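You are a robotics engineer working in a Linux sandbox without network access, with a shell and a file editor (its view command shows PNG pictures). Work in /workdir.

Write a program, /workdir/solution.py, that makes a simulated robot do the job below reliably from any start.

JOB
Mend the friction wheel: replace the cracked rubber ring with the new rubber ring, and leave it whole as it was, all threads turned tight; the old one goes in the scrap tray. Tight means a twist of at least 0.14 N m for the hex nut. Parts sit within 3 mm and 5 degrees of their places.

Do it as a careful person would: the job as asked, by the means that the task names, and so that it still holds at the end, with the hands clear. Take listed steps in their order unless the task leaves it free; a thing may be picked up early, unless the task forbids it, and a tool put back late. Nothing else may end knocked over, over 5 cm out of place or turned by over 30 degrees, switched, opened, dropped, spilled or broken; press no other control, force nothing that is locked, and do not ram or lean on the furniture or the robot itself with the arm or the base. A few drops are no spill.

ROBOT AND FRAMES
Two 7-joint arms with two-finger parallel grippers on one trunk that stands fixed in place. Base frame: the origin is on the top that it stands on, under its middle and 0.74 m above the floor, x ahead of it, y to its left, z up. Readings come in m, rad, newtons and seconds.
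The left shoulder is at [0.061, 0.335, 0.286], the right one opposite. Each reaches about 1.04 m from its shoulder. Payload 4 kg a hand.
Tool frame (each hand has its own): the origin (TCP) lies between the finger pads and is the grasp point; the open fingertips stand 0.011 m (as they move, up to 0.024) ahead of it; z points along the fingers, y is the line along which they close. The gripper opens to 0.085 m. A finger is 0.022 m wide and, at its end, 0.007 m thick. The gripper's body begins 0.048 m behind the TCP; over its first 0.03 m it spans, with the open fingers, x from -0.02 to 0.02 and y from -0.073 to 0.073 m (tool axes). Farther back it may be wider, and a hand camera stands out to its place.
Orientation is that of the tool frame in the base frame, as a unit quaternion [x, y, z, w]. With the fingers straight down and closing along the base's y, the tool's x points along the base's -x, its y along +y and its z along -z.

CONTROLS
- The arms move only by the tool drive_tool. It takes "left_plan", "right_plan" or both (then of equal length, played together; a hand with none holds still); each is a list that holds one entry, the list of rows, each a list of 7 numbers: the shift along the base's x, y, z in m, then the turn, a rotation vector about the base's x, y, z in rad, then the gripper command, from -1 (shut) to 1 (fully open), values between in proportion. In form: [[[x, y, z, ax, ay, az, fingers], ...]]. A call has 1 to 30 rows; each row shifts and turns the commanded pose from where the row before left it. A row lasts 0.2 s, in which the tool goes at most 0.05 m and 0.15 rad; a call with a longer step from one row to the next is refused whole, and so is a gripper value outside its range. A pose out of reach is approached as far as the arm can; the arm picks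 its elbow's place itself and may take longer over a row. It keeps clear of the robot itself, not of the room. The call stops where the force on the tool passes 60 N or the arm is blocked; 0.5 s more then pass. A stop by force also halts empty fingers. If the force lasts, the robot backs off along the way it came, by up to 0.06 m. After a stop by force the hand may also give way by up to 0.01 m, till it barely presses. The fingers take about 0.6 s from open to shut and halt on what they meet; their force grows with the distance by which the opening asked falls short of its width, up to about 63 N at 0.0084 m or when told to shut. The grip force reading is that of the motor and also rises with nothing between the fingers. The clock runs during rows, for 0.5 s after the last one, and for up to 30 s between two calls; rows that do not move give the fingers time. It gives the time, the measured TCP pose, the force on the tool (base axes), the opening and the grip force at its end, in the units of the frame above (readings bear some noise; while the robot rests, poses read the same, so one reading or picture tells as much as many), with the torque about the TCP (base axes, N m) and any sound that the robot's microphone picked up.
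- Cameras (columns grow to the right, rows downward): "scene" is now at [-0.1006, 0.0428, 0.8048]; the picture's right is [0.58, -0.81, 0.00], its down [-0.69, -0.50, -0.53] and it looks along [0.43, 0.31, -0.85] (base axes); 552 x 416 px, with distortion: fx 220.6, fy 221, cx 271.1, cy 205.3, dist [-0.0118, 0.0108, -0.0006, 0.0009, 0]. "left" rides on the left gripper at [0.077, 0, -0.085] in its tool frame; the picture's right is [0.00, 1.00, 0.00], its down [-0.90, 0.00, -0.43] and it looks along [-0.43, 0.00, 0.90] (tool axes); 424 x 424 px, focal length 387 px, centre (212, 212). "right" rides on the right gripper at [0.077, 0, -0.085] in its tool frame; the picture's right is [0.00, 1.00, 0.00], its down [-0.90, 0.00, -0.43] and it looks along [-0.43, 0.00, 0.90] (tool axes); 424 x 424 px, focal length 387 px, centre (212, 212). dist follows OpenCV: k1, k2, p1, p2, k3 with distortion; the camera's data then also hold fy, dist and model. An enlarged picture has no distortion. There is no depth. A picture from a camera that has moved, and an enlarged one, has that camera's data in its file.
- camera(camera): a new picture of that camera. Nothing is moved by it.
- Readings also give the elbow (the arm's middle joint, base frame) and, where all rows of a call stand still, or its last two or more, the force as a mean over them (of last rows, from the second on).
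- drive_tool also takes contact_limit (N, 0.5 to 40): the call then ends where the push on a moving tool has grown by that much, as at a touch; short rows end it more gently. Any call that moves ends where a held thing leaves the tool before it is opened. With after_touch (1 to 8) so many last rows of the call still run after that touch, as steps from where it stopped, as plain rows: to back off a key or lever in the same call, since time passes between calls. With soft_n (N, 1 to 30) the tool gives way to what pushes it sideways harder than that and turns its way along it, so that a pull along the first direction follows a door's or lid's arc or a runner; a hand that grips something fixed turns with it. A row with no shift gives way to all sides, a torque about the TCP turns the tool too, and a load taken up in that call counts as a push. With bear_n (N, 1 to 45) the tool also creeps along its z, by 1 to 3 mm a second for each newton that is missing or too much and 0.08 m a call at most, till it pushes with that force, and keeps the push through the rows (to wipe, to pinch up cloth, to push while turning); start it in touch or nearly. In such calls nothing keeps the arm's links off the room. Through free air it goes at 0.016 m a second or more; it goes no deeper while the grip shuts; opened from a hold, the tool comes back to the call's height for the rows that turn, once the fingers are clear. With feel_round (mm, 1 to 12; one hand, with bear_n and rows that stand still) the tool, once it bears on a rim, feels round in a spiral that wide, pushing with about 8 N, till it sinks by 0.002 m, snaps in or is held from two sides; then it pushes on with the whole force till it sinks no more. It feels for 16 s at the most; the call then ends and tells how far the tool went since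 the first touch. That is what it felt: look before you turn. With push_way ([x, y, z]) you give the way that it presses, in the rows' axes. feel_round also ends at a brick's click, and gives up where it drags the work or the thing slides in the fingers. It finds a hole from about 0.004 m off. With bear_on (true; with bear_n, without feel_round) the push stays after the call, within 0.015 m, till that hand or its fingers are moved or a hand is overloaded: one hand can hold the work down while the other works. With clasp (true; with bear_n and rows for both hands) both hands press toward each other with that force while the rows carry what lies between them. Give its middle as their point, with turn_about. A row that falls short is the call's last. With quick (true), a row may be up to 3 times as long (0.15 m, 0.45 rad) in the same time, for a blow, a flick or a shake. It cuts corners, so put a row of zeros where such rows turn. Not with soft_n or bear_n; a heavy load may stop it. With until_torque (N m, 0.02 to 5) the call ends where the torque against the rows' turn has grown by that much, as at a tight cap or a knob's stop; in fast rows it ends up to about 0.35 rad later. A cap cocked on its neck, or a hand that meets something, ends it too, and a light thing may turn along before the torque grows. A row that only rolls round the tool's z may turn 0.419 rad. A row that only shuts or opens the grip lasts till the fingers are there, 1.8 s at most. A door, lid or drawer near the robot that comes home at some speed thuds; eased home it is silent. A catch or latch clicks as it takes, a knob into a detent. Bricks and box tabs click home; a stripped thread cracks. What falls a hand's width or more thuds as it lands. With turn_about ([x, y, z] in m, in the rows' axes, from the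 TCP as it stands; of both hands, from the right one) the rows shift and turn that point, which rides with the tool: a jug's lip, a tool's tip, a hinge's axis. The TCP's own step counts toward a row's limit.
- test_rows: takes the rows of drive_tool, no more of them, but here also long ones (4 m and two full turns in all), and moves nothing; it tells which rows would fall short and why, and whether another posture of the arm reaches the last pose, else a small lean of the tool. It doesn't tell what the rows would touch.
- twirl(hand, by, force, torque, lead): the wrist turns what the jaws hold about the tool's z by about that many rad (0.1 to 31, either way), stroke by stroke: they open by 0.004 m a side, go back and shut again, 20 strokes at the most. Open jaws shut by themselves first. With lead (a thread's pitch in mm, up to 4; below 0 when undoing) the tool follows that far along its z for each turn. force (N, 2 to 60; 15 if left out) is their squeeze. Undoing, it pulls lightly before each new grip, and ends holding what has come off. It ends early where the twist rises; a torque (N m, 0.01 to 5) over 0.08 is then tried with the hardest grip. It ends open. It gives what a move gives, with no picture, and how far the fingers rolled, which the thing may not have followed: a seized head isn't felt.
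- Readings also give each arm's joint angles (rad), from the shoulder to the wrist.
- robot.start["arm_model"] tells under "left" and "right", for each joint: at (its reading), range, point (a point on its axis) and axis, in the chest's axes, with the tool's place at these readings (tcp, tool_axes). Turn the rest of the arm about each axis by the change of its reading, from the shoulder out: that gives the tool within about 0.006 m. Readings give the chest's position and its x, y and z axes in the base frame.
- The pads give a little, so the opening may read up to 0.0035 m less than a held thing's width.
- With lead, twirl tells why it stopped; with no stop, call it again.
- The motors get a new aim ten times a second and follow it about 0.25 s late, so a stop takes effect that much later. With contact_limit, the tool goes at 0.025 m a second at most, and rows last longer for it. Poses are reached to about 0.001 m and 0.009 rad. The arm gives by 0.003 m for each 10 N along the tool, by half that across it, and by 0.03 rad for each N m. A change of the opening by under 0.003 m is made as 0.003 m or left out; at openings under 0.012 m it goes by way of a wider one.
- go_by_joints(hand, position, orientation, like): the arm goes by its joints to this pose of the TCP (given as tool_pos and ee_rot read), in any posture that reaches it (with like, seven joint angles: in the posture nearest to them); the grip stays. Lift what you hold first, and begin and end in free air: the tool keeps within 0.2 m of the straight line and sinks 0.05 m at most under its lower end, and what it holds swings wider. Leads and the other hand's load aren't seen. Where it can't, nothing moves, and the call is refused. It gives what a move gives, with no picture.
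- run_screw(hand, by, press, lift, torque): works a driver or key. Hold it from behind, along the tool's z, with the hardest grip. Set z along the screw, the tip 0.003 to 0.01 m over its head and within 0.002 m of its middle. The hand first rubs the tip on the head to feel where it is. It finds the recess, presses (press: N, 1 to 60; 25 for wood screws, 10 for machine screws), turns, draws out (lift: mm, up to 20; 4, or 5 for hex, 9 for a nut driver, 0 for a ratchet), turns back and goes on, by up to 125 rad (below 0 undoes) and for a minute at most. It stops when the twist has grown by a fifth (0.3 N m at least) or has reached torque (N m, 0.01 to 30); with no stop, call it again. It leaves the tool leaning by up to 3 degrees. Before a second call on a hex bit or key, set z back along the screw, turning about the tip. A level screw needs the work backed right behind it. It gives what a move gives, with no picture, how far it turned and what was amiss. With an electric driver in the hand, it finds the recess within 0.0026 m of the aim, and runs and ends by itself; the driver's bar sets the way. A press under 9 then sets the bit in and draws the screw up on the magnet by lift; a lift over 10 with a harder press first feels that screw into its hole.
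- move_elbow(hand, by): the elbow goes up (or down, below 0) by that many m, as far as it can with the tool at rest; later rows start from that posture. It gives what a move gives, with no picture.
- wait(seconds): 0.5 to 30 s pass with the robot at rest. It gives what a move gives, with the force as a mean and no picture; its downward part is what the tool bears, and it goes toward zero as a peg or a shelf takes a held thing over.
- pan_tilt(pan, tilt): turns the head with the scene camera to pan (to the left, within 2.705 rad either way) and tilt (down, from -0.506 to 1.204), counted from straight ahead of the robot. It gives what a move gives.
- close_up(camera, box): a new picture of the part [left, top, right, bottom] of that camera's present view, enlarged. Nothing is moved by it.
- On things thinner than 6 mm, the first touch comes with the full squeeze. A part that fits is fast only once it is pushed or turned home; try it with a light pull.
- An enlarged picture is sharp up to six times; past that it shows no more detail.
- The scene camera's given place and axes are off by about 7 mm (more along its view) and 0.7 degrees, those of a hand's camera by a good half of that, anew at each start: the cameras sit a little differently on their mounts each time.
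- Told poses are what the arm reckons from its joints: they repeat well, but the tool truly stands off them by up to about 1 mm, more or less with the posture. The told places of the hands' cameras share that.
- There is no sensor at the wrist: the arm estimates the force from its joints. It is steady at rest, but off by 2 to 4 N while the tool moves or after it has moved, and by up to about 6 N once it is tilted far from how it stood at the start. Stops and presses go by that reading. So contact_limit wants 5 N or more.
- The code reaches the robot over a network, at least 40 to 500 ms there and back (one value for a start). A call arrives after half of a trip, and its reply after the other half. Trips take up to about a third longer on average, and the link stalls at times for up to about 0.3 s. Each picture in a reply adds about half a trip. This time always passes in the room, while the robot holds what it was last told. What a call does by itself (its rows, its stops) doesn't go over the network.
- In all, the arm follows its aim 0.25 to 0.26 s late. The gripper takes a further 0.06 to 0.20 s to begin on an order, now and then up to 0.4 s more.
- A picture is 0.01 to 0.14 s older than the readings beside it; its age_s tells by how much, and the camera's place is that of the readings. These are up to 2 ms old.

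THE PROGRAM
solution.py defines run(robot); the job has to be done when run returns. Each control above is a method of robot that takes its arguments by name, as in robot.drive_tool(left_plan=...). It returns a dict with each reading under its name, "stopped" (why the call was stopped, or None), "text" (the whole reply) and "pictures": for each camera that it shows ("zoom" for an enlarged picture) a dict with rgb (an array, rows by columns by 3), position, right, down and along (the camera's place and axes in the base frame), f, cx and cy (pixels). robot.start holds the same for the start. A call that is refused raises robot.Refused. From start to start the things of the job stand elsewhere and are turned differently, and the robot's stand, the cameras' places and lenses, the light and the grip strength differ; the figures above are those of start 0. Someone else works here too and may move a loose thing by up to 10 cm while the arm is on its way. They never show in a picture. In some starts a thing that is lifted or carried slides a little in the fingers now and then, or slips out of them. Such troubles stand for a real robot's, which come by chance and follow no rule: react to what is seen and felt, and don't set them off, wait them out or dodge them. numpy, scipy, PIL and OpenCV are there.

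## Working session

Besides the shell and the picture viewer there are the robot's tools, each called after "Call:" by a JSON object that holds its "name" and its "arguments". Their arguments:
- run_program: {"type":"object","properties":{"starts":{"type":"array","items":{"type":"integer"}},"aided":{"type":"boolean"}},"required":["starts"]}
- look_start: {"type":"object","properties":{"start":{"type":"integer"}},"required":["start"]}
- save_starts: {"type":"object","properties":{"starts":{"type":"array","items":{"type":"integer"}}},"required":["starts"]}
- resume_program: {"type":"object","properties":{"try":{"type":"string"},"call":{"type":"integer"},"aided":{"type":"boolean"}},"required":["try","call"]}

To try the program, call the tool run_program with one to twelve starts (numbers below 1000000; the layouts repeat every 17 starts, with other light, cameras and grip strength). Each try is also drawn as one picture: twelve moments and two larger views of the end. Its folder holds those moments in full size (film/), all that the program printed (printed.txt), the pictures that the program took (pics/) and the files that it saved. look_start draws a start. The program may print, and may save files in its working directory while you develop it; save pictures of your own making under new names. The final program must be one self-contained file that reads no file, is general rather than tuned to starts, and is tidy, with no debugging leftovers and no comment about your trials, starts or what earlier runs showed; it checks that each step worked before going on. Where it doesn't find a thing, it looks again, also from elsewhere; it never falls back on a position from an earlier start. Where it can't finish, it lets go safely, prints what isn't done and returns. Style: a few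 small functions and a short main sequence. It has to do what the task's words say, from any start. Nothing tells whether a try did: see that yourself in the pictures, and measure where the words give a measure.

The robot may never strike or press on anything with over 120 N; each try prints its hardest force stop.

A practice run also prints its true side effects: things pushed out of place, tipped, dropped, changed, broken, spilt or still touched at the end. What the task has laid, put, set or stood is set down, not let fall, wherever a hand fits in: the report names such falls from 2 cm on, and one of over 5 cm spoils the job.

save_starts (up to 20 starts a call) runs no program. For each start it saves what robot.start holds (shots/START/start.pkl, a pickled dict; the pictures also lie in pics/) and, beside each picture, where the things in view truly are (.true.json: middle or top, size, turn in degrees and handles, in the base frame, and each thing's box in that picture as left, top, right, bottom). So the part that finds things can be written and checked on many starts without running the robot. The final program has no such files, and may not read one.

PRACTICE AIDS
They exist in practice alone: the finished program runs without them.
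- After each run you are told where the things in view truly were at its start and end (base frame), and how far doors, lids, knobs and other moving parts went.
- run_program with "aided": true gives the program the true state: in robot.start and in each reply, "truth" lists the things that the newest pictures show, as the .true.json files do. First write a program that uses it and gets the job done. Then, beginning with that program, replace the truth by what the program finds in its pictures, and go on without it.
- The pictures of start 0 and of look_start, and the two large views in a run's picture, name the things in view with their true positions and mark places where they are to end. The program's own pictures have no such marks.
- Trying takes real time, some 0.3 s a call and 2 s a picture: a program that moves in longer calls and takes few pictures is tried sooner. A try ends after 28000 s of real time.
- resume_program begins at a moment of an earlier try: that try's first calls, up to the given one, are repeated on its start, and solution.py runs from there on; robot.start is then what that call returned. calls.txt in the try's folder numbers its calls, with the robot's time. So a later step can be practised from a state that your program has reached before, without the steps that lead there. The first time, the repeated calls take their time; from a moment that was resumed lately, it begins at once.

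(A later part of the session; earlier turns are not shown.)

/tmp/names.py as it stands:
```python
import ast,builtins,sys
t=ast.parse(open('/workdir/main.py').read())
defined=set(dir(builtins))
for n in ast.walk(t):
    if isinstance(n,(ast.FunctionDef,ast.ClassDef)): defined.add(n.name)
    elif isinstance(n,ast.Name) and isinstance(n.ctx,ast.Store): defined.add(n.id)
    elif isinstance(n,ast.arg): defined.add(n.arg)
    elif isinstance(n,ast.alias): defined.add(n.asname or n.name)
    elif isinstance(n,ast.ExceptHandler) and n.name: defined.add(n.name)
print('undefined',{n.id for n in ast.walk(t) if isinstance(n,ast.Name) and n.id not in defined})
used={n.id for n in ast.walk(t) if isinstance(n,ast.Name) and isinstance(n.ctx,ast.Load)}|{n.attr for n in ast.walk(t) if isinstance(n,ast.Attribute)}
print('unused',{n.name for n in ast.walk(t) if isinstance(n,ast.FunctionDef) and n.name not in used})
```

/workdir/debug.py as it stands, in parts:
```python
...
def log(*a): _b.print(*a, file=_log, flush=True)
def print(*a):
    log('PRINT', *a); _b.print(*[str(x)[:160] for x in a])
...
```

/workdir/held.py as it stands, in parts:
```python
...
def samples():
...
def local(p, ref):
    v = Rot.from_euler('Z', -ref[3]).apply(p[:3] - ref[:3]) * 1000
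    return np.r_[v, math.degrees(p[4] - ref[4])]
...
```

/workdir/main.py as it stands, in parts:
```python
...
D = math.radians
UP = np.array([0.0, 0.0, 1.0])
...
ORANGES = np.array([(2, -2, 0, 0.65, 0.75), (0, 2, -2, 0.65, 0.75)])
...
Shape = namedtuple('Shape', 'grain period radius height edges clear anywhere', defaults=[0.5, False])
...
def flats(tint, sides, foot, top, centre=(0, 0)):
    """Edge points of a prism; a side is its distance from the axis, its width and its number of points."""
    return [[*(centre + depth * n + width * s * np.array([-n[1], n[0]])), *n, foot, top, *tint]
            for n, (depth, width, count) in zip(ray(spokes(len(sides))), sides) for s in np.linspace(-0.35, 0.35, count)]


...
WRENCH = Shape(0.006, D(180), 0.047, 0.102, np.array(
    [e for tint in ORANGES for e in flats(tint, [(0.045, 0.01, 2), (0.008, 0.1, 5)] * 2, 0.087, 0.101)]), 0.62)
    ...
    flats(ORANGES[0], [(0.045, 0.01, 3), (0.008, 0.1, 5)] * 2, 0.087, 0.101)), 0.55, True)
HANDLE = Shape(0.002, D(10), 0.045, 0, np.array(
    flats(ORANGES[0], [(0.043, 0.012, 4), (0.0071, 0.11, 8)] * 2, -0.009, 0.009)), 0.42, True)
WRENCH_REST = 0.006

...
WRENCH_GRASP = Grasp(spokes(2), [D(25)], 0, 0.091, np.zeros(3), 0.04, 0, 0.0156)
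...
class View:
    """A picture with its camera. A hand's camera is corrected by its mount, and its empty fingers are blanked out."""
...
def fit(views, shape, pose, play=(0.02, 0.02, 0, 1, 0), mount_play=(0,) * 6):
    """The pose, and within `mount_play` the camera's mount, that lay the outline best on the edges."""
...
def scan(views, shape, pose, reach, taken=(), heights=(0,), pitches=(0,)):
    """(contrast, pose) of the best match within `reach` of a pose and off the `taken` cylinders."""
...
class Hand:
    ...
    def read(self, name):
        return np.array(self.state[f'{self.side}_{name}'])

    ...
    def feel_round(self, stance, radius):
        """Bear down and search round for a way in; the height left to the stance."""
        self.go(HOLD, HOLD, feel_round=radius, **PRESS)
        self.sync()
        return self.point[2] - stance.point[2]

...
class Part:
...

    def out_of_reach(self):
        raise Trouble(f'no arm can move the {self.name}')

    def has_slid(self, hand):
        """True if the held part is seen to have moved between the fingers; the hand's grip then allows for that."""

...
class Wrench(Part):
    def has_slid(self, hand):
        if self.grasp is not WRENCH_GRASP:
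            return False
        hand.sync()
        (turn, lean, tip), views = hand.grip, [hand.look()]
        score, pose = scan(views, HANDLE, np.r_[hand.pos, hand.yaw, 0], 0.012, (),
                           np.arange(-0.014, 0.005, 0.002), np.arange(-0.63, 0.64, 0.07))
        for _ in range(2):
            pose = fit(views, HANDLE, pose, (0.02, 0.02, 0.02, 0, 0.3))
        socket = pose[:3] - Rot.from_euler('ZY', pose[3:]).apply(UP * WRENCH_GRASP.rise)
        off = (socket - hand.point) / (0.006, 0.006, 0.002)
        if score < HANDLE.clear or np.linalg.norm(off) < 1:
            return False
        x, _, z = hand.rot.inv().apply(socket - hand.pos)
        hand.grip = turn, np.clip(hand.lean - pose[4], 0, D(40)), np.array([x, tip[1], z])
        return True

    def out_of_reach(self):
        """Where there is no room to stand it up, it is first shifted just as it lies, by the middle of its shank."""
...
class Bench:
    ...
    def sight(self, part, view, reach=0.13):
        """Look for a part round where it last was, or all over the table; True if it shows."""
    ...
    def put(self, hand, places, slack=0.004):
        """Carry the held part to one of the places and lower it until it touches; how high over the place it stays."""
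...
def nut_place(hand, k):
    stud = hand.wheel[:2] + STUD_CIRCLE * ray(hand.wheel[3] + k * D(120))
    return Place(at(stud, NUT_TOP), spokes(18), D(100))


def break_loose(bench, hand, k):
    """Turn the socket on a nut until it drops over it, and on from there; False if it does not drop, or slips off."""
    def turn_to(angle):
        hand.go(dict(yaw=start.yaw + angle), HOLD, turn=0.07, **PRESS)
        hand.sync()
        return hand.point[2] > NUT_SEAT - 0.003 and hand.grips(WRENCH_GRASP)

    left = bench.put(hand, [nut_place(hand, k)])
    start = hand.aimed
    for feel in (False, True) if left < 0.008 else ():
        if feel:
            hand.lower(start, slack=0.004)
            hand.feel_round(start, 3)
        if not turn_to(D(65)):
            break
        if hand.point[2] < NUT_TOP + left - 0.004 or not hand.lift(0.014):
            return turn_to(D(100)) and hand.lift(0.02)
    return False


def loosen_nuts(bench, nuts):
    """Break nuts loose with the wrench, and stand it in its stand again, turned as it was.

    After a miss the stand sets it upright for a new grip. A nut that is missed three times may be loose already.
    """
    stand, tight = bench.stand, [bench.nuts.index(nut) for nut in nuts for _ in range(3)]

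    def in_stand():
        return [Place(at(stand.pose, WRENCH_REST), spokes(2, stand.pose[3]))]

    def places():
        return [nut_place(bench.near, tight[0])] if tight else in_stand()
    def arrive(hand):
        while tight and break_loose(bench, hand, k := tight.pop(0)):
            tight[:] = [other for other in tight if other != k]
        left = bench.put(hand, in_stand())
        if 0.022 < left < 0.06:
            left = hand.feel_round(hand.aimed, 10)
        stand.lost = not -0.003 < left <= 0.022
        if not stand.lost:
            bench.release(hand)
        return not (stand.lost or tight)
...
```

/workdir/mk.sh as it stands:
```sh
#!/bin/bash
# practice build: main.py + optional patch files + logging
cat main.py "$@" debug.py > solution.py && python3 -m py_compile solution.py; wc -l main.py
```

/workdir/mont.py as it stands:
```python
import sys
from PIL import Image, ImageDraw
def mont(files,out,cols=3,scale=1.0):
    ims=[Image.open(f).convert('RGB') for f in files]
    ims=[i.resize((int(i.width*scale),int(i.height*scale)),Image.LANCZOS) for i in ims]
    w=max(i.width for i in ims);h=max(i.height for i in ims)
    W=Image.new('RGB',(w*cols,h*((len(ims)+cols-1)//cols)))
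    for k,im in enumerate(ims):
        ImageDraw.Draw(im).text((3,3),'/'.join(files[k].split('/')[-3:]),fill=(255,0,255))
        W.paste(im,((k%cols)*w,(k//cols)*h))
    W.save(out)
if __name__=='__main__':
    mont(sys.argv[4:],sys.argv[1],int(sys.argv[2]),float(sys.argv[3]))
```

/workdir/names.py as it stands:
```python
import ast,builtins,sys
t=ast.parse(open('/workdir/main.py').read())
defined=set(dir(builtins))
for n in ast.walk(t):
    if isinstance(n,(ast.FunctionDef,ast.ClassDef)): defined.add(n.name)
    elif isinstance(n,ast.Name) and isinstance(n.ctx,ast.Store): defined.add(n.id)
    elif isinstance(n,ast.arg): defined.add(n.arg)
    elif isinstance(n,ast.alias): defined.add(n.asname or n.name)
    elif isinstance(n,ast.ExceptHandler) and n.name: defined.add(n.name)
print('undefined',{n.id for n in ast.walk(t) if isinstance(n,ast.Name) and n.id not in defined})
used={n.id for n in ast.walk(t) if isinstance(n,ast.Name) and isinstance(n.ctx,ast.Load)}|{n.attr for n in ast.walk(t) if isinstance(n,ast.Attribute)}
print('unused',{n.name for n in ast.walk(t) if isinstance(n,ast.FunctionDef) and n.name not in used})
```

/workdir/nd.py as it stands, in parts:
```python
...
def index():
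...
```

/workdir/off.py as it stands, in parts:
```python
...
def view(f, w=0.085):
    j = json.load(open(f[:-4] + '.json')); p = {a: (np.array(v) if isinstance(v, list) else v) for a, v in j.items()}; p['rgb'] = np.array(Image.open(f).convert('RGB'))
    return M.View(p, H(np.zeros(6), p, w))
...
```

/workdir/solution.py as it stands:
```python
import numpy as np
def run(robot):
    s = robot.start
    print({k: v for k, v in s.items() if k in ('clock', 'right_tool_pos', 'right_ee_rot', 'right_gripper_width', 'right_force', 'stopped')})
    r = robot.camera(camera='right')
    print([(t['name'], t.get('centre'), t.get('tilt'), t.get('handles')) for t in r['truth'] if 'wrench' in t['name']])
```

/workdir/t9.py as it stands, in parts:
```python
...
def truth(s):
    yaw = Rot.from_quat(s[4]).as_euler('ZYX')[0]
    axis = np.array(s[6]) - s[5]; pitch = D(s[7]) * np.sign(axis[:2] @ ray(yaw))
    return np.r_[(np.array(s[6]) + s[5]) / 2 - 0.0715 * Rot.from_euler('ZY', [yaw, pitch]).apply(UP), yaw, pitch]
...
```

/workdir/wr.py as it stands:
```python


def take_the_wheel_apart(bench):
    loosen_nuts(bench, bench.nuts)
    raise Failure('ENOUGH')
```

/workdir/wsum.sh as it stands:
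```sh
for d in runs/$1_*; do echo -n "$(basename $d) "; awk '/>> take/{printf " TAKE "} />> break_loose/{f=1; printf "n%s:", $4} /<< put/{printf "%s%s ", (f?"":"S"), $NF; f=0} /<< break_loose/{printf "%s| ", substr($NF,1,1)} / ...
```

```bash
cd /workdir && python3 - <<'EOF'
s = open('main.py').read()
a = s.index('HANDLE = Shape('); b = s.index('WRENCH_REST = ')
s = s[:a] + '''HANDLE = Shape(0.002, D(10), 0.045, 0, np.array(flats(ORANGES[0], [(0.044, 0.012, 6), (0, 0, 0)] * 2, -0.007, 0.007)
                                                + flats(ORANGES[0], [(0, 0, 0), (0.008, 0.11, 8)] * 2, -0.004, 0.004)), 0.4)
''' + s[b:]
s = s.replace('WRENCH_REST = 0.006', 'WRENCH_REST, HANDLE_HEIGHT = 0.006, 0.0935')
a = s.index("        if self.grasp is not WRENCH_GRASP:"); b = s.index("    def out_of_reach(self):\n        \"\"\"Where there")
s = s[:a] + '''        """The picture is padded, so that nothing is gained by supposing the handle's far end out of sight."""
        if self.grasp is not WRENCH_GRASP:
            return False
        hand.sync()
        (turn, _, tip), view = hand.grip, hand.look()
        view.image = np.pad(view.image, ((0, 200), (0, 0), (0, 0)), 'edge')
        drops, pitches = np.arange(-0.028, 0.007, 0.002), hand.lean + np.arange(-0.8, 0.45, 0.04)
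        score, pose = scan([view], HANDLE, np.r_[hand.pos, hand.yaw, 0], 0.004, (), drops, pitches)
        pose = fit([view], HANDLE, pose, (0.02, 0.02, 0.02, 0, 0.3))
        socket = pose[:3] - Rot.from_euler('ZY', pose[3:]).apply(UP * HANDLE_HEIGHT)
        if score < HANDLE.clear or np.linalg.norm((socket - hand.point) / (0.01, 0.01, 0.004)) < 1:
            return False
        x, _, z = hand.rot.inv().apply(socket - hand.pos)
        hand.grip = turn, min(hand.lean - pose[4], D(38)), np.array([x, tip[1], z])
        return True

''' + s[b:]
s = s.replace('''    left = bench.put(hand, [nut_place(hand, k)])
    start = hand.aimed
    for feel in (False, True) if left < 0.008 else ():''', '''    grip = hand.grip
    left = bench.put(hand, [nut_place(hand, k)])
    start = hand.aimed
    for feel in (False, True) if left < 0.0035 and hand.grip is grip else ():''')
s = s.replace("After a miss the stand sets it upright for a new grip.", "After a miss or a slide the stand sets it upright for a new grip.")
open('main.py', 'w').write(s)
EOF
cat > t10.py <<'EOF'
from held import *
import t9
class F:
    held = True
    def __init__(s, pic, mount, pos, q, grip):
        s.pic, s.mount, s.pos, s.rot, s.grip = pic, mount, pos, Rot.from_quat(q), grip
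        s.yaw, s.lean, _ = s.rot.as_euler('ZYX'); s.point = pos + s.rot.apply(grip[2])
    def sync(s): pass
    def look(s): return View(s.pic, s)
grips = [d['grip'] for f, d, *_ in samples()] + [(0, D(25), np.array([0.0385, 0, 0.0825]))] * 3
w = Wrench('w', WRENCH, WRENCH_GRASP); n = 0
for s, g in zip(t9.S, grips):
    h = F(*s[1:5], g); t = t9.truth(s); nominal = np.r_[h.point, h.yaw, h.lean - g[1]]
    out = w.has_slid(h); off = local(t, nominal)
    if out or np.abs(off[:3]).max() > 4: print(s[0], out, 'true off', off, 'err after', local(np.r_[h.pos + h.rot.apply(h.grip[2]), h.yaw, h.lean - h.grip[1]], t))
    else: n += 1
print(n, 'quiet')
EOF
python3 t10.py; python3 names.py
```

```text
068_start325/held_3 True true off [-4.7  0.3 -5.4  1. ] err after [-3.  -0.3  0.5  1.5]
068_start325/held_4 True true off [-4.9  0.2 -4.6  1.2] err after [ 0.6 -0.2 -0.4  1.1]
068_start325/held_5 True true off [-3.6 -0.2 -4.2  1. ] err after [-2.4  0.2  0.7  1.2]
068_start325/held_7 True true off [-5.2 -0.7 -4.5  2.1] err after [-1.8  0.7 -0.3  0.8]
068_start325/held_8 True true off [-4.5 -0.3 -3.8  2.1] err after [ 1.5  0.3 -0.2  0.6]
068_start349/held_7 True true off [-3.1 -0.3 -4.8  2.4] err after [-1.6  0.3 -0.8  1. ]
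075_start366/held_10 True true off [-3.2  0.1 -4.1  1.5] err after [ 0.1 -0.1 -0.5  1. ]
075_start378/held_10 True true off [-7.2 -0.6 -8.3  6. ] err after [-2.2  0.6 -0.5  0.3]
075_start391/held_5 True true off [-4.8 -0.2 -4.9  3.1] err after [ 0.8  0.2 -0.4  0.3]
076_start372/held_2 False true off [ 6.3  0.7  1.5 -3. ] err after [-6.3 -0.7 -1.5  3. ]
076_start372/held_4 True true off [ 9.3 -0.  -0.  -5.9] err after [0.1 0.  1.8 2.5]
076_start372/held_6 False true off [10.6  0.2 10.8 -8.1] err after [-10.6  -0.2 -10.8   8.1]
076_start372/held_7 False true off [-6.6  0.1 16.  -7.7] err after [  6.6  -0.1 -16.    7.7]
076_start372/held_8 True true off [-0.7  0.4  0.2  0.6] err after [ 16.2  -0.2   1.4 -13.7]
076_start374/held_2 False true off [ 7.4  0.5 -1.3 -3.9] err after [-7.4 -0.5  1.3  3.9]
076_start374/held_3 False true off [ 8.5 -0.7 -1.2 -4.3] err after [-8.5  0.7  1.2  4.3]
076_start376/held_4 True true off [-0.9 -0.2 -4.9  2.3] err after [2.7 0.2 0.5 0.1]
076_start380/held_2 True true off [-14.2   0.    1.3   8.7] err after [-1.8 -0.   0.1  1.2]
076_start380/held_4 False true off [-11.6   0.3  -1.4   8.1] err after [11.6 -0.3  1.4 -8.1]
076_start380/held_6 True true off [ 3.8  0.2 -3.6 -3.2] err after [-3.9 -0.2 -1.4  2.3]
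076_start380/held_7 False true off [ 4.2  0.4 -2.6 -2.9] err after [-4.2 -0.4  2.6  2.9]
076_start384/held_6 True true off [-10.   -0.1  -0.1   6.9] err after [-1.2  0.1 -0.1  0.2]
079_start389/pics/094 True true off [-54.8  -0.4  -4.7  38.9] err after [4.5 0.5 5.5 1. ]
077_start389/pics/099 True true off [-55.3  -0.2  -4.1  39.3] err after [8.8 0.2 4.5 0. ]
078_start389/pics/105 True true off [-56.   -0.2  -3.3  39.7] err after [8.5 0.2 4.7 0.3]
147 quiet
undefined set()
unused {'__init__', 'run'}
```

```bash
cd /workdir && sed -i 's/        if self.grasp is not WRENCH_GRASP:$/        if self.grasp is not WRENCH_GRASP or not hand.holds():/' main.py && cat > hs.py <<'EOF'


_hs = Wrench.has_slid
def _has_slid(s, hand):
    g = hand.grip
    out = _hs(s, hand)
    if out: log('SLID', out, round(math.degrees(g[1])), g[2], '->', round(math.degrees(hand.grip[1])), hand.grip[2])
    return out
Wrench.has_slid = _has_slid
EOF
./mk.sh wr.py hs.py && sed -i 's|/>> take/{printf " TAKE "}|/>> take/{printf " TAKE "} /^SLID/{printf "SLID(%s) ", $(NF-4)}|' wsum.sh
```

```text
1297 main.py
```

Call:
{"name": "run_program", "arguments": {"starts": [389,325,378,391,349,356,366,390], "aided": true}}

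```text
start 389: the program ran to its end; ended at 193 s after 82 calls; force stops 0; side effects: none; picture: runs/080_start389/film.png
truly, at the start (base frame, m): new rubber ring middle [0.316, -0.381, 0.007], turned -159.0 degrees; side plate middle [0.2, -0.27, 0.056], turned 90.0 degrees; cracked rubber ring middle [0.2, -0.27, 0.04], turned 90.0 degrees; scrap top [0.17, 0.054, 0.004], turned 93.0 degrees; socket wrench middle [0.074, -0.167, 0.057], turned 119.0 degrees; scrap tray middle [0.17, 0.054, 0.015], turned 93.0 degrees; wrench stand middle [0.074, -0.167, 0.019], turned 119.0 degrees
truly, at the end (base frame, m): new rubber ring middle [0.316, -0.381, 0.007], turned -159.0 degrees; side plate middle [0.2, -0.27, 0.056], turned 90.0 degrees; hex nut middle [0.165, -0.27, 0.055], turned -160.0 degrees; hex nut middle [0.217, -0.3, 0.055], turned 179.0 degrees; hex nut middle [0.217, -0.24, 0.055], turned 137.0 degrees; cracked rubber ring middle [0.2, -0.27, 0.04], turned 90.0 degrees; scrap top [0.17, 0.054, 0.004], turned 93.0 degrees; scrap tray middle [0.17, 0.054, 0.015], turned 93.0 degrees
Giving up (ENOUGH). Not done: take the wheel apart, change the ring, put the wheel together, tighten the nuts

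start 325: the program ran to its end; ended at 424 s after 157 calls; force stops 0; side effects: none; picture: runs/080_start325/film.png
truly, at the start (base frame, m): new rubber ring middle [0.248, -0.514, 0.007], turned 108.0 degrees; side plate middle [0.2, -0.32, 0.056], turned 90.0 degrees; cracked rubber ring middle [0.2, -0.32, 0.04], turned 90.0 degrees; scrap top [0.278, -0.074, 0.004], turned 113.0 degrees; scrap tray middle [0.278, -0.074, 0.015], turned 113.0 degrees
truly, at the end (base frame, m): new rubber ring middle [0.248, -0.514, 0.007], turned 108.0 degrees; side plate middle [0.2, -0.32, 0.056], turned 90.0 degrees; hex nut middle [0.165, -0.32, 0.055], turned 177.0 degrees; hex nut middle [0.217, -0.35, 0.055], turned 156.0 degrees; hex nut middle [0.217, -0.29, 0.055], turned 178.0 degrees; cracked rubber ring middle [0.2, -0.32, 0.04], turned 90.0 degrees; scrap top [0.278, -0.074, 0.004], turned 113.0 degrees
Giving up (ENOUGH). Not done: take the wheel apart, change the ring, put the wheel together, tighten the nuts

start 378: the program ran to its end; ended at 140 s after 68 calls; force stops 0; side effects: none; picture: runs/080_start378/film.png
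truly, at the start (base frame, m): new rubber ring middle [0.19, -0.375, 0.007], turned -178.0 degrees; side plate middle [0.2, -0.22, 0.056], turned 90.0 degrees; hex nut middle [0.165, -0.22, 0.055], turned 90.0 degrees; hex nut middle [0.217, -0.25, 0.055], turned 90.0 degrees; cracked rubber ring middle [0.2, -0.22, 0.04], turned 90.0 degrees; scrap top [0.302, -0.017, 0.004], turned 93.0 degrees; scrap tray middle [0.302, -0.017, 0.015], turned 93.0 degrees
truly, at the end (base frame, m): new rubber ring middle [0.19, -0.375, 0.007], turned -178.0 degrees; side plate middle [0.2, -0.22, 0.056], turned 90.0 degrees; hex nut middle [0.165, -0.22, 0.055], turned 160.0 degrees; hex nut middle [0.217, -0.25, 0.055], turned 139.0 degrees; hex nut middle [0.217, -0.19, 0.055], turned 160.0 degrees; cracked rubber ring middle [0.2, -0.22, 0.04], turned 90.0 degrees; scrap top [0.302, -0.017, 0.004], turned 93.0 degrees; scrap tray middle [0.302, -0.017, 0.015], turned 93.0 degrees
Giving up (ENOUGH). Not done: take the wheel apart, change the ring, put the wheel together, tighten the nuts

start 391: the program ran to its end; ended at 164 s after 87 calls; force stops 0; side effects: none; picture: runs/080_start391/film.png
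truly, at the start (base frame, m): new rubber ring middle [0.259, 0.083, 0.007], turned 17.0 degrees; side plate middle [0.2, 0.28, 0.056], turned 90.0 degrees; hex nut middle [0.165, 0.28, 0.055], turned 90.0 degrees; hex nut middle [0.218, 0.25, 0.055], turned 90.0 degrees; hex nut middle [0.218, 0.31, 0.055], turned 90.0 degrees; cracked rubber ring middle [0.2, 0.28, 0.04], turned 90.0 degrees; scrap tray middle [0.24, 0.617, 0.015], turned 74.0 degrees; socket wrench middle [0.073, 0.467, 0.057], turned 85.0 degrees; wrench stand middle [0.073, 0.467, 0.019], turned 85.0 degrees
truly, at the end (base frame, m): new rubber ring middle [0.259, 0.083, 0.007], turned 17.0 degrees; side plate middle [0.2, 0.28, 0.056], turned 90.0 degrees; hex nut middle [0.165, 0.28, 0.055], turned 138.0 degrees; hex nut middle [0.218, 0.25, 0.055], turned 137.0 degrees; hex nut middle [0.218, 0.31, 0.055], turned 156.0 degrees; cracked rubber ring middle [0.2, 0.28, 0.04], turned 90.0 degrees; scrap top [0.24, 0.617, 0.004], turned 74.0 degrees; scrap tray middle [0.24, 0.617, 0.015], turned 74.0 degrees; socket wrench middle [0.074, 0.467, 0.057], turned 85.0 degrees; wrench stand middle [0.073, 0.467, 0.019], turned 85.0 degrees
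Giving up (ENOUGH). Not done: take the wheel apart, change the ring, put the wheel together, tighten the nuts

start 349: the program ran to its end; ended at 190 s after 77 calls; force stops 0; side effects: none; picture: runs/080_start349/film.png
truly, at the start (base frame, m): new rubber ring middle [0.297, -0.513, 0.007], turned 99.0 degrees; side plate middle [0.2, -0.32, 0.056], turned 90.0 degrees; cracked rubber ring middle [0.2, -0.32, 0.04], turned 90.0 degrees; scrap top [0.22, -0.026, 0.004], turned 79.0 degrees; scrap tray middle [0.22, -0.026, 0.015], turned 79.0 degrees
truly, at the end (base frame, m): new rubber ring middle [0.297, -0.513, 0.007], turned 99.0 degrees; side plate middle [0.2, -0.32, 0.056], turned 90.0 degrees; hex nut middle [0.165, -0.32, 0.055], turned 176.0 degrees; hex nut middle [0.217, -0.35, 0.055], turned 160.0 degrees; hex nut middle [0.217, -0.29, 0.055], turned 176.0 degrees; cracked rubber ring middle [0.2, -0.32, 0.04], turned 90.0 degrees; scrap top [0.22, -0.026, 0.004], turned 79.0 degrees; scrap tray middle [0.22, -0.026, 0.015], turned 79.0 degrees
Giving up (ENOUGH). Not done: take the wheel apart, change the ring, put the wheel together, tighten the nuts

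start 356: the program ran to its end; ended at 256 s after 104 calls; force stops 0; side effects: none; picture: runs/080_start356/film.png
truly, at the start (base frame, m): new rubber ring middle [0.217, -0.371, 0.007], turned -150.0 degrees; side plate middle [0.2, -0.22, 0.056], turned 90.0 degrees; cracked rubber ring middle [0.2, -0.22, 0.04], turned 90.0 degrees; scrap top [0.31, 0.041, 0.004], turned 84.0 degrees; scrap tray middle [0.31, 0.041, 0.015], turned 84.0 degrees; socket wrench middle [0.133, 0.011, 0.057], turned 101.0 degrees
truly, at the end (base frame, m): new rubber ring middle [0.217, -0.371, 0.007], turned -150.0 degrees; side plate middle [0.2, -0.22, 0.056], turned 90.0 degrees; hex nut middle [0.165, -0.22, 0.055], turned 156.0 degrees; hex nut middle [0.217, -0.25, 0.055], turned 137.0 degrees; hex nut middle [0.217, -0.19, 0.055], turned 157.0 degrees; cracked rubber ring middle [0.2, -0.22, 0.04], turned 90.0 degrees; scrap top [0.31, 0.041, 0.004], turned 84.0 degrees; scrap tray middle [0.31, 0.041, 0.015], turned 84.0 degrees; socket wrench middle [0.133, 0.01, 0.057], turned 101.0 degrees; wrench stand middle [0.133, 0.011, 0.019], turned 101.0 degrees
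Giving up (ENOUGH). Not done: take the wheel apart, change the ring, put the wheel together, tighten the nuts

start 366: the program ran to its end; ended at 291 s after 119 calls; force stops 0; side effects: none; picture: runs/080_start366/film.png
truly, at the start (base frame, m): new rubber ring middle [0.297, -0.513, 0.007], turned 99.0 degrees; side plate middle [0.2, -0.32, 0.056], turned 90.0 degrees; cracked rubber ring middle [0.2, -0.32, 0.04], turned 90.0 degrees; scrap top [0.22, -0.026, 0.004], turned 79.0 degrees; scrap tray middle [0.22, -0.026, 0.015], turned 79.0 degrees
truly, at the end (base frame, m): new rubber ring middle [0.297, -0.513, 0.007], turned 99.0 degrees; side plate middle [0.2, -0.32, 0.056], turned 90.0 degrees; hex nut middle [0.165, -0.32, 0.055], turned -180.0 degrees; hex nut middle [0.217, -0.35, 0.055], turned 157.0 degrees; hex nut middle [0.217, -0.29, 0.055], turned 177.0 degrees; cracked rubber ring middle [0.2, -0.32, 0.04], turned 90.0 degrees; scrap top [0.22, -0.026, 0.004], turned 79.0 degrees; scrap tray middle [0.22, -0.026, 0.015], turned 79.0 degrees
Giving up (ENOUGH). Not done: take the wheel apart, change the ring, put the wheel together, tighten the nuts

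start 390: the program ran to its end; ended at 304 s after 124 calls; force stops 0; side effects: none; picture: runs/080_start390/film.png
truly, at the start (base frame, m): new rubber ring middle [0.217, -0.371, 0.007], turned -150.0 degrees; side plate middle [0.2, -0.22, 0.056], turned 90.0 degrees; cracked rubber ring middle [0.2, -0.22, 0.04], turned 90.0 degrees; scrap top [0.31, 0.041, 0.004], turned 84.0 degrees; scrap tray middle [0.31, 0.041, 0.015], turned 84.0 degrees; socket wrench middle [0.133, 0.011, 0.057], turned 101.0 degrees
truly, at the end (base frame, m): new rubber ring middle [0.217, -0.371, 0.007], turned -150.0 degrees; side plate middle [0.2, -0.22, 0.056], turned 90.0 degrees; hex nut middle [0.165, -0.22, 0.056], turned -82.0 degrees; hex nut middle [0.217, -0.25, 0.055], turned 141.0 degrees; hex nut middle [0.217, -0.19, 0.055], turned 160.0 degrees; cracked rubber ring middle [0.2, -0.22, 0.04], turned 90.0 degrees; scrap top [0.31, 0.041, 0.004], turned 84.0 degrees; scrap tray middle [0.31, 0.041, 0.015], turned 84.0 degrees; socket wrench middle [0.132, 0.011, 0.057], turned 101.0 degrees; wrench stand middle [0.133, 0.011, 0.019], turned 101.0 degrees
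Giving up (ENOUGH). Not done: take the wheel apart, change the ring, put the wheel together, tighten the nuts
```

```bash
cd /workdir && bash wsum.sh 080; grep -h "^SLID" runs/080_*/log.txt
```

```text
080_start325  TAKE n0:0.0029 F| S0.0027  TAKE n0:SLID(23) -0.0004 F| S0.0325  TAKE n0:-0.0003 T| n1:SLID(22) -0.0008 F| S0.0326  TAKE n1:0.0001 T| n2:-0.0001 T| S0.0002 
080_start349  TAKE n0:-0.0003 T| n1:-0.0004 T| n2:-0.0003 T| S0.0138 
080_start356  TAKE n0:-0.0003 T| n1:0.0044 F| S0.0045  TAKE n1:-0.0002 T| n2:-0.0004 T| S-0.0000 
080_start366  TAKE  TAKE n0:-0.0000 T| n1:-0.0001 T| n2:0.0043 F| S0.0358  TAKE n2:0.0042 F| S0.0043  TAKE n2:0.0000 T| S-0.0003 
080_start378  TAKE n0:-0.0002 T| n1:-0.0003 T| n2:-0.0013 T| S-0.0002 
080_start389  TAKE n0:0.0000 T| n1:-0.0002 T| n2:0.0027 T| SLID(23) S0.0009 
080_start390  TAKE n0:-0.0002 T| n1:SLID(21) 0.0005 F| S0.0350  TAKE n1:0.0000 T| n2:0.0000 F| SLID([) S0.0010  TAKE n2:0.0001 T| S0.0002 
080_start391  TAKE n0:SLID(21) 0.0005 F| S0.0006  TAKE n0:-0.0001 T| n1:-0.0002 T| n2:-0.0001 T| S-0.0002 
SLID True 25 [ 0.0389 -0.      0.0833] -> 23 [ 0.0351 -0.      0.0888]
SLID True 25 [ 0.0378 -0.      0.083 ] -> 22 [ 0.0345 -0.      0.0904]
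SLID True 25 [ 0.0384 -0.      0.0833] -> 23 [ 0.0388 -0.      0.0881]
SLID True 25 [ 0.0387 -0.      0.0829] -> 21 [ 0.0374 -0.      0.0885]
SLID True 25 [ 0.0388 -0.      0.0817] -> 22 [ 0.0367 -0.      0.087 ]
SLID True 25 [ 0.0381 -0.      0.0834] -> 21 [ 0.036 -0.     0.091]
```

```bash
cd /workdir && cat ends.py; ls runs/080_start349/film; grep -E "camera|<< put|release" runs/080_start349/log.txt | tail -4 | cut -c1-260
```

```text
import sys,re,glob
for d in sorted(glob.glob('runs/%s_start*'%sys.argv[1])):
    try: L=open(d+'/log.txt').read().split('\n')
    except: L=open(d+'/printed.txt').read().split('\n')
    print(d, [l[:90] for l in L if l.startswith(('PRINT','END','Trace'))])
00_0s.png
01_15s.png
02_24s.png
03_38s.png
04_51s.png
05_68s.png
06_82s.png
07_106s.png
08_125s.png
09_151s.png
10_173s.png
11_190s.png
<< put  right  -> -0.0003
   #69 camera right ('hex nut', [0.165, -0.32, 0.055], 176.0, 0) ('socket ', [0.092, -0.187, 0.142], 111.0, 0)
<< put  right  -> 0.0138
<< release  right -> None
```

```bash
cd /workdir && python3 mont.py /tmp/m3.png 4 0.55 $(for d in runs/080_*; do ls $d/film/11_*; done); tail -22 runs/080_start349/log.txt | cut -c1-170
```

```text
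<< put  right  -> -0.0003
   #64 drive r t=162 tip [ 0.1652 -0.3208  0.0496] y25 l25 w0.0157 g66 F [-2 -1  7] q [0.4 0.2 0.1 0.1] bear_n=8 
   #65 drive r t=164 tip [ 0.1656 -0.3203  0.0497] y60 l25 w0.0157 g65 F [ 1 -1  9] q [ 0.5  0.2 -0.1  0.2] bear_n=8 
   #66 drive r t=166 tip [ 0.1657 -0.3207  0.0676] y60 l25 w0.0157 g66 F [ 1  1 -1] q [ 0.5  0.1 -0.1  0.3] contact_limit=20 
<< break_loose  right 2 -> True
   #68 drive r t=169 tip [ 0.0925 -0.1866  0.0909] y110 l25 w0.0157 g66 F [ 2 -1  0] q [ 1.1  0.2 -0.6  0.1]  
   #69 camera right ('hex nut', [0.165, -0.32, 0.055], 176.0, 0) ('socket ', [0.092, -0.187, 0.142], 111.0, 0)
   #70 drive r t=173 tip [ 0.0922 -0.1867  0.0194] y110 l25 w0.0157 g66 F [1 0 2] q [ 1.2  0.4 -0.5 -0.1] contact_limit=7 stopped in row 18 (right hand): the force on the
   #71 drive r t=174 tip [ 0.0925 -0.1866  0.0221] y111 l25 w0.0157 g66 F [-3  0  0] q [ 1.2  0.4 -0.5 -0.1]  
   #72 drive r t=176 tip [ 0.0924 -0.1866  0.0198] y110 l25 w0.0157 g66 F [1 0 0] q [ 1.2  0.4 -0.5 -0.1] contact_limit=7 stopped in row 5 (right hand): the force on the 
   #73 drive r t=176 tip [ 0.0927 -0.1868  0.0227] y110 l25 w0.0157 g65 F [1 1 0] q [ 1.2  0.4 -0.5 -0.1]  
<< put  right  -> 0.0138
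   #74 drive r t=179 tip [ 0.0973 -0.1961  0.1409] y110 l25 w0.0403 g0 F [1 1 1] q [ 1.1  0.2 -0.6  0. ]  
<< release  right -> None
<< bring  wrench    -> None
PRINT Giving up (ENOUGH). Not done: take the wheel apart, change the ring, put the wheel together, tighten the nuts
   #75 drive r t=181 tip [ 0.0968 -0.1964  0.191 ] y111 l25 w0.0483 g0 F [ 2  1 -1] q [ 1.1  0.1 -0.6  0.2]  
>> park  right t=181
   #76 drive r t=188 tip [ 0.1573 -0.6825  0.1693] y-0 l-0 w0.0851 g0 F [1 1 0] q [-0.7  0.3  0.8  1.6]  
   #77 go_by r t=190 tip [ 0.1575 -0.6818  0.1703] y0 l-0 w0.0851 g0 F [2 2 0] q [-1.4  0.3 -0.1  1.3]  
<< park  right -> None
END t=190 calls 77 tests 14
```

View /tmp/m3.png

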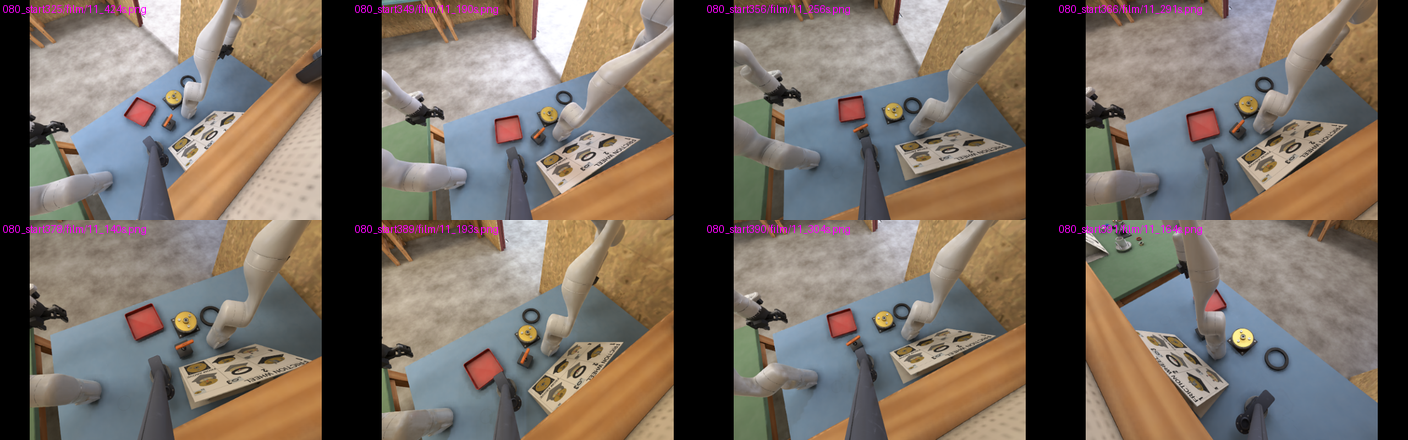

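```bash
cd /workdir && python3 - <<'EOF'
s = open('main.py').read()
s = s.replace('''        if 0.022 < left < 0.06:
            left = hand.feel_round(hand.aimed, 10)
        stand.lost = not -0.003 < left <= 0.022''', '''        if 0.008 < left < 0.06:
            left = hand.feel_round(hand.aimed, 10)
        stand.lost = not -0.003 < left < 0.016''')
open('main.py', 'w').write(s)
EOF
python3 names.py; cp main.py main_v14.py; cp main.py solution.py
```

```text
undefined set()
unused {'run', '__init__'}
```

Call:
{"name": "run_program", "arguments": {"starts": [397,398,399,400,401,402,403,404,405,406,407,408]}}

```text
start 397: the program ran to its end; ended at 1597 s after 581 calls; force stops 0; side effects: none; picture: runs/081_start397/film.png
truly, at the start (base frame, m): new rubber ring middle [0.315, 0.055, 0.007], turned 58.0 degrees; side plate middle [0.15, 0.13, 0.056], turned 90.0 degrees; cracked rubber ring middle [0.15, 0.13, 0.04], turned 90.0 degrees; scrap top [0.234, 0.346, 0.004], turned 86.0 degrees; scrap tray middle [0.234, 0.346, 0.015], turned 86.0 degrees; socket wrench middle [0.002, 0.2, 0.057], turned 88.0 degrees
truly, at the end (base frame, m): new rubber ring middle [0.151, 0.13, 0.04], turned 155.0 degrees; side plate middle [0.151, 0.13, 0.055], turned 90.0 degrees; cracked rubber ring middle [0.234, 0.347, 0.011], turned 56.0 degrees; scrap top [0.234, 0.346, 0.004], turned 86.0 degrees; scrap tray middle [0.234, 0.346, 0.015], turned 86.0 degrees
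The wheel is mended.

start 398: the program ran to its end; ended at 1537 s after 639 calls; force stops 0; side effects: none; picture: runs/081_start398/film.png
truly, at the start (base frame, m): new rubber ring middle [0.277, -0.495, 0.007], turned -22.0 degrees; side plate middle [0.2, -0.27, 0.056], turned 90.0 degrees; cracked rubber ring middle [0.2, -0.27, 0.04], turned 90.0 degrees; scrap top [0.194, 0.059, 0.004], turned 72.0 degrees
truly, at the end (base frame, m): new rubber ring middle [0.201, -0.27, 0.04], turned 101.0 degrees; side plate middle [0.2, -0.27, 0.055], turned 90.0 degrees; hex nut middle [0.165, -0.27, 0.055], turned 88.0 degrees; cracked rubber ring middle [0.195, 0.059, 0.011], turned 79.0 degrees; scrap top [0.194, 0.059, 0.004], turned 72.0 degrees; scrap tray middle [0.194, 0.059, 0.015], turned 72.0 degrees
Trying again: the left arm stopped: stopped in row 6 (left hand): the held thing left the tool; the commanded pose is now the measured one
The wheel is mended.

start 399: the program ran to its end; ended at 1532 s after 574 calls; force stops 0; side effects: none; picture: runs/081_start399/film.png
truly, at the start (base frame, m): new rubber ring middle [0.322, -0.415, 0.007], turned 73.0 degrees; side plate middle [0.2, -0.32, 0.056], turned 90.0 degrees; cracked rubber ring middle [0.2, -0.32, 0.04], turned 90.0 degrees; scrap top [0.278, -0.138, 0.004], turned 83.0 degrees; scrap tray middle [0.278, -0.138, 0.015], turned 83.0 degrees
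truly, at the end (base frame, m): new rubber ring middle [0.201, -0.32, 0.04], turned 49.0 degrees; side plate middle [0.2, -0.32, 0.055], turned 90.0 degrees; hex nut middle [0.165, -0.32, 0.055], turned -33.0 degrees; cracked rubber ring middle [0.278, -0.139, 0.011], turned 24.0 degrees; scrap top [0.278, -0.138, 0.004], turned 83.0 degrees
The wheel is mended.

start 400: the program ran to its end; ended at 1506 s after 584 calls; force stops 0; side effects: none; picture: runs/081_start400/film.png
truly, at the start (base frame, m): new rubber ring middle [0.297, -0.513, 0.007], turned 99.0 degrees; side plate middle [0.2, -0.32, 0.056], turned 90.0 degrees; cracked rubber ring middle [0.2, -0.32, 0.04], turned 90.0 degrees; scrap top [0.22, -0.026, 0.004], turned 79.0 degrees; scrap tray middle [0.22, -0.026, 0.015], turned 79.0 degrees
truly, at the end (base frame, m): new rubber ring middle [0.201, -0.32, 0.04], turned -98.0 degrees; side plate middle [0.2, -0.32, 0.055], turned 90.0 degrees; hex nut middle [0.165, -0.32, 0.055], turned 87.0 degrees; cracked rubber ring middle [0.222, -0.024, 0.011], turned 109.0 degrees; scrap top [0.22, -0.026, 0.004], turned 79.0 degrees; scrap tray middle [0.22, -0.026, 0.015], turned 79.0 degrees
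The wheel is mended.

start 401: the program ran to its end; ended at 1456 s after 572 calls; force stops 0; side effects: none; picture: runs/081_start401/film.png
truly, at the start (base frame, m): new rubber ring middle [0.208, 0.237, 0.007], turned 96.0 degrees; side plate middle [0.15, 0.07, 0.056], turned -90.0 degrees; cracked rubber ring middle [0.15, 0.07, 0.04], turned -90.0 degrees; scrap top [0.07, -0.179, 0.004], turned -88.0 degrees; leaflet middle [0.449, 0.082, 0.133], turned -88.0 degrees; socket wrench middle [0.255, -0.139, 0.057], turned -63.0 degrees; wrench stand middle [0.255, -0.139, 0.019], turned -63.0 degrees
truly, at the end (base frame, m): new rubber ring middle [0.15, 0.07, 0.04], turned 62.0 degrees; side plate middle [0.15, 0.07, 0.055], turned -90.0 degrees; cracked rubber ring middle [0.068, -0.173, 0.011], turned -25.0 degrees; scrap top [0.07, -0.18, 0.004], turned -88.0 degrees; socket wrench middle [0.256, -0.138, 0.057], turned -64.0 degrees; wrench stand middle [0.255, -0.139, 0.019], turned -63.0 degrees; scrap tray middle [0.07, -0.18, 0.015], turned -88.0 degrees; leaflet middle [0.449, 0.082, 0.133], turned -88.0 degrees
The wheel is mended.

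start 402: the program ran to its end; ended at 1490 s after 609 calls; force stops 0; side effects: none; picture: runs/081_start402/film.png
truly, at the start (base frame, m): new rubber ring middle [0.213, -0.559, 0.007], turned 103.0 degrees; side plate middle [0.2, -0.32, 0.056], turned 90.0 degrees; hex nut middle [0.217, -0.29, 0.055], turned 90.0 degrees; cracked rubber ring middle [0.2, -0.32, 0.04], turned 90.0 degrees; scrap top [0.306, -0.093, 0.004], turned 88.0 degrees; scrap tray middle [0.306, -0.093, 0.015], turned 88.0 degrees
truly, at the end (base frame, m): new rubber ring middle [0.201, -0.32, 0.04], turned 160.0 degrees; side plate middle [0.199, -0.32, 0.055], turned 90.0 degrees; hex nut middle [0.217, -0.35, 0.055], turned 87.0 degrees; hex nut middle [0.217, -0.29, 0.055], turned 87.0 degrees; cracked rubber ring middle [0.307, -0.093, 0.011], turned -172.0 degrees; scrap top [0.306, -0.093, 0.004], turned 88.0 degrees; leaflet middle [-0.123, -0.415, 0.133], turned 89.0 degrees
Trying again: the left arm stopped: stopped in row 8 (left hand): the held thing left the tool; the commanded pose is now the measured one
The wheel is mended.

start 403: the program ran to its end; ended at 1655 s after 632 calls; force stops 0; side effects: none; picture: runs/081_start403/film.png
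truly, at the start (base frame, m): new rubber ring middle [0.309, -0.401, 0.007], turned 178.0 degrees; side plate middle [0.2, -0.22, 0.056], turned 90.0 degrees; cracked rubber ring middle [0.2, -0.22, 0.04], turned 90.0 degrees; scrap top [0.288, 0.053, 0.004], turned 115.0 degrees; scrap tray middle [0.288, 0.053, 0.015], turned 115.0 degrees
truly, at the end (base frame, m): new rubber ring middle [0.201, -0.22, 0.04], turned 78.0 degrees; side plate middle [0.2, -0.221, 0.055], turned 90.0 degrees; hex nut middle [0.165, -0.22, 0.055], turned 86.0 degrees; cracked rubber ring middle [0.289, 0.051, 0.011], turned 35.0 degrees; scrap top [0.288, 0.053, 0.004], turned 115.0 degrees; scrap tray middle [0.288, 0.053, 0.015], turned 115.0 degrees
The wheel is mended.

start 404: the program ran to its end; ended at 1522 s after 650 calls; force stops 0; side effects: none; picture: runs/081_start404/film.png
truly, at the start (base frame, m): new rubber ring middle [0.198, 0.299, 0.007], turned -74.0 degrees; side plate middle [0.15, 0.07, 0.056], turned -90.0 degrees; cracked rubber ring middle [0.15, 0.07, 0.04], turned -90.0 degrees; scrap top [0.038, -0.167, 0.004], turned -88.0 degrees; gearbox oil bottle middle [0.579, 0.4, 0.528], turned -107.0 degrees; socket wrench middle [0.248, -0.062, 0.057], turned -94.0 degrees; leaflet middle [0.454, 0.241, 0.133], turned -99.0 degrees; wrench stand middle [0.248, -0.062, 0.019], turned -94.0 degrees
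truly, at the end (base frame, m): new rubber ring middle [0.149, 0.07, 0.04], turned -6.0 degrees; side plate middle [0.15, 0.071, 0.055], turned -90.0 degrees; hex nut middle [0.185, 0.07, 0.055], turned -32.0 degrees; hex nut middle [0.133, 0.1, 0.055], turned -93.0 degrees; hex nut middle [0.133, 0.04, 0.056], turned -97.0 degrees; cracked rubber ring middle [0.042, -0.165, 0.011], turned -151.0 degrees; scrap top [0.038, -0.167, 0.004], turned -88.0 degrees; socket wrench middle [0.249, -0.062, 0.057], turned -94.0 degrees; wrench stand middle [0.248, -0.062, 0.019], turned -94.0 degrees; leaflet middle [0.454, 0.241, 0.133], turned -99.0 degrees; auger grease tin middle [0.579, 0.53, 0.463], turned -89.0 degrees; scrap tray middle [0.038, -0.167, 0.015], turned -88.0 degrees; chute slick can middle [0.579, -0.45, 0.514], turned -106.0 degrees; gearbox oil bottle middle [0.579, 0.4, 0.528], turned -107.0 degrees
Trying again: the right arm stopped: stopped in row 8 (right hand): the held thing left the tool; the commanded pose is now the measured one
Trying again: the right arm stopped: stopped in row 5 (right hand): the held thing left the tool; the commanded pose is now the measured one
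The wheel is mended.

start 405: the program ran to its end; ended at 1382 s after 598 calls; force stops 0; side effects: none; picture: runs/081_start405/film.png
truly, at the start (base frame, m): new rubber ring middle [0.275, -0.407, 0.007], turned 164.0 degrees; side plate middle [0.2, -0.22, 0.056], turned 90.0 degrees; cracked rubber ring middle [0.2, -0.22, 0.04], turned 90.0 degrees; scrap top [0.286, 0.085, 0.004], turned 106.0 degrees; scrap tray middle [0.286, 0.085, 0.015], turned 106.0 degrees
truly, at the end (base frame, m): new rubber ring middle [0.2, -0.22, 0.04], turned 104.0 degrees; side plate middle [0.199, -0.22, 0.055], turned 91.0 degrees; hex nut middle [0.165, -0.22, 0.055], turned 89.0 degrees; cracked rubber ring middle [0.288, 0.083, 0.011], turned 25.0 degrees; scrap top [0.286, 0.085, 0.004], turned 106.0 degrees; scrap tray middle [0.286, 0.085, 0.015], turned 106.0 degrees; leaflet middle [-0.109, -0.371, 0.133], turned 92.0 degrees
The wheel is mended.

start 406: the program ran to its end; ended at 1404 s after 576 calls; force stops 0; side effects: none; picture: runs/081_start406/film.png
truly, at the start (base frame, m): new rubber ring middle [0.316, -0.381, 0.007], turned -159.0 degrees; side plate middle [0.2, -0.27, 0.056], turned 90.0 degrees; hex nut middle [0.165, -0.27, 0.055], turned 90.0 degrees; hex nut middle [0.217, -0.3, 0.055], turned 90.0 degrees; cracked rubber ring middle [0.2, -0.27, 0.04], turned 90.0 degrees; scrap top [0.17, 0.054, 0.004], turned 93.0 degrees
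truly, at the end (base frame, m): new rubber ring middle [0.201, -0.27, 0.04], turned 117.0 degrees; side plate middle [0.199, -0.27, 0.055], turned 90.0 degrees; hex nut middle [0.165, -0.27, 0.055], turned 76.0 degrees; hex nut middle [0.217, -0.3, 0.055], turned 88.0 degrees; cracked rubber ring middle [0.169, 0.052, 0.011], turned 34.0 degrees; scrap top [0.17, 0.054, 0.004], turned 93.0 degrees; scrap tray middle [0.17, 0.054, 0.015], turned 93.0 degrees
The wheel is mended.

start 407: the program ran to its end; ended at 1482 s after 587 calls; force stops 0; side effects: none; picture: runs/081_start407/film.png
truly, at the start (base frame, m): new rubber ring middle [0.217, -0.371, 0.007], turned -150.0 degrees; side plate middle [0.2, -0.22, 0.056], turned 90.0 degrees; hex nut middle [0.165, -0.22, 0.055], turned 90.0 degrees; hex nut middle [0.217, -0.25, 0.055], turned 90.0 degrees; hex nut middle [0.217, -0.19, 0.055], turned 90.0 degrees; cracked rubber ring middle [0.2, -0.22, 0.04], turned 90.0 degrees; scrap top [0.31, 0.041, 0.004], turned 84.0 degrees; scrap tray middle [0.31, 0.041, 0.015], turned 84.0 degrees
truly, at the end (base frame, m): new rubber ring middle [0.201, -0.22, 0.04], turned -150.0 degrees; side plate middle [0.2, -0.22, 0.055], turned 90.0 degrees; hex nut middle [0.165, -0.22, 0.055], turned 87.0 degrees; hex nut middle [0.217, -0.25, 0.055], turned 88.0 degrees; hex nut middle [0.217, -0.19, 0.055], turned 87.0 degrees; cracked rubber ring middle [0.309, 0.041, 0.011], turned -156.0 degrees; scrap top [0.31, 0.041, 0.004], turned 84.0 degrees; scrap tray middle [0.31, 0.041, 0.015], turned 84.0 degrees; socket wrench middle [0.133, 0.012, 0.057], turned 101.0 degrees; wrench stand middle [0.133, 0.011, 0.019], turned 101.0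 degrees
The wheel is mended.

start 408: the program ran to its end; ended at 1653 s after 629 calls; force stops 0; side effects: none; picture: runs/081_start408/film.png
truly, at the start (base frame, m): new rubber ring middle [0.259, 0.083, 0.007], turned 17.0 degrees; side plate middle [0.2, 0.28, 0.056], turned 90.0 degrees; cracked rubber ring middle [0.2, 0.28, 0.04], turned 90.0 degrees; scrap tray middle [0.24, 0.617, 0.015], turned 74.0 degrees
truly, at the end (base frame, m): new rubber ring middle [0.2, 0.28, 0.04], turned 14.0 degrees; side plate middle [0.2, 0.28, 0.055], turned 90.0 degrees; cracked rubber ring middle [0.24, 0.62, 0.011], turned -138.0 degrees; scrap top [0.24, 0.617, 0.004], turned 74.0 degrees; scrap tray middle [0.24, 0.617, 0.015], turned 74.0 degrees; wrench stand middle [0.073, 0.467, 0.019], turned 85.0 degrees
Trying again: the left arm stopped: stopped in row 12 (left hand): the held thing left the tool; the commanded pose is now the measured one
Trying again: the grip on the second nut failed
The wheel is mended.
```

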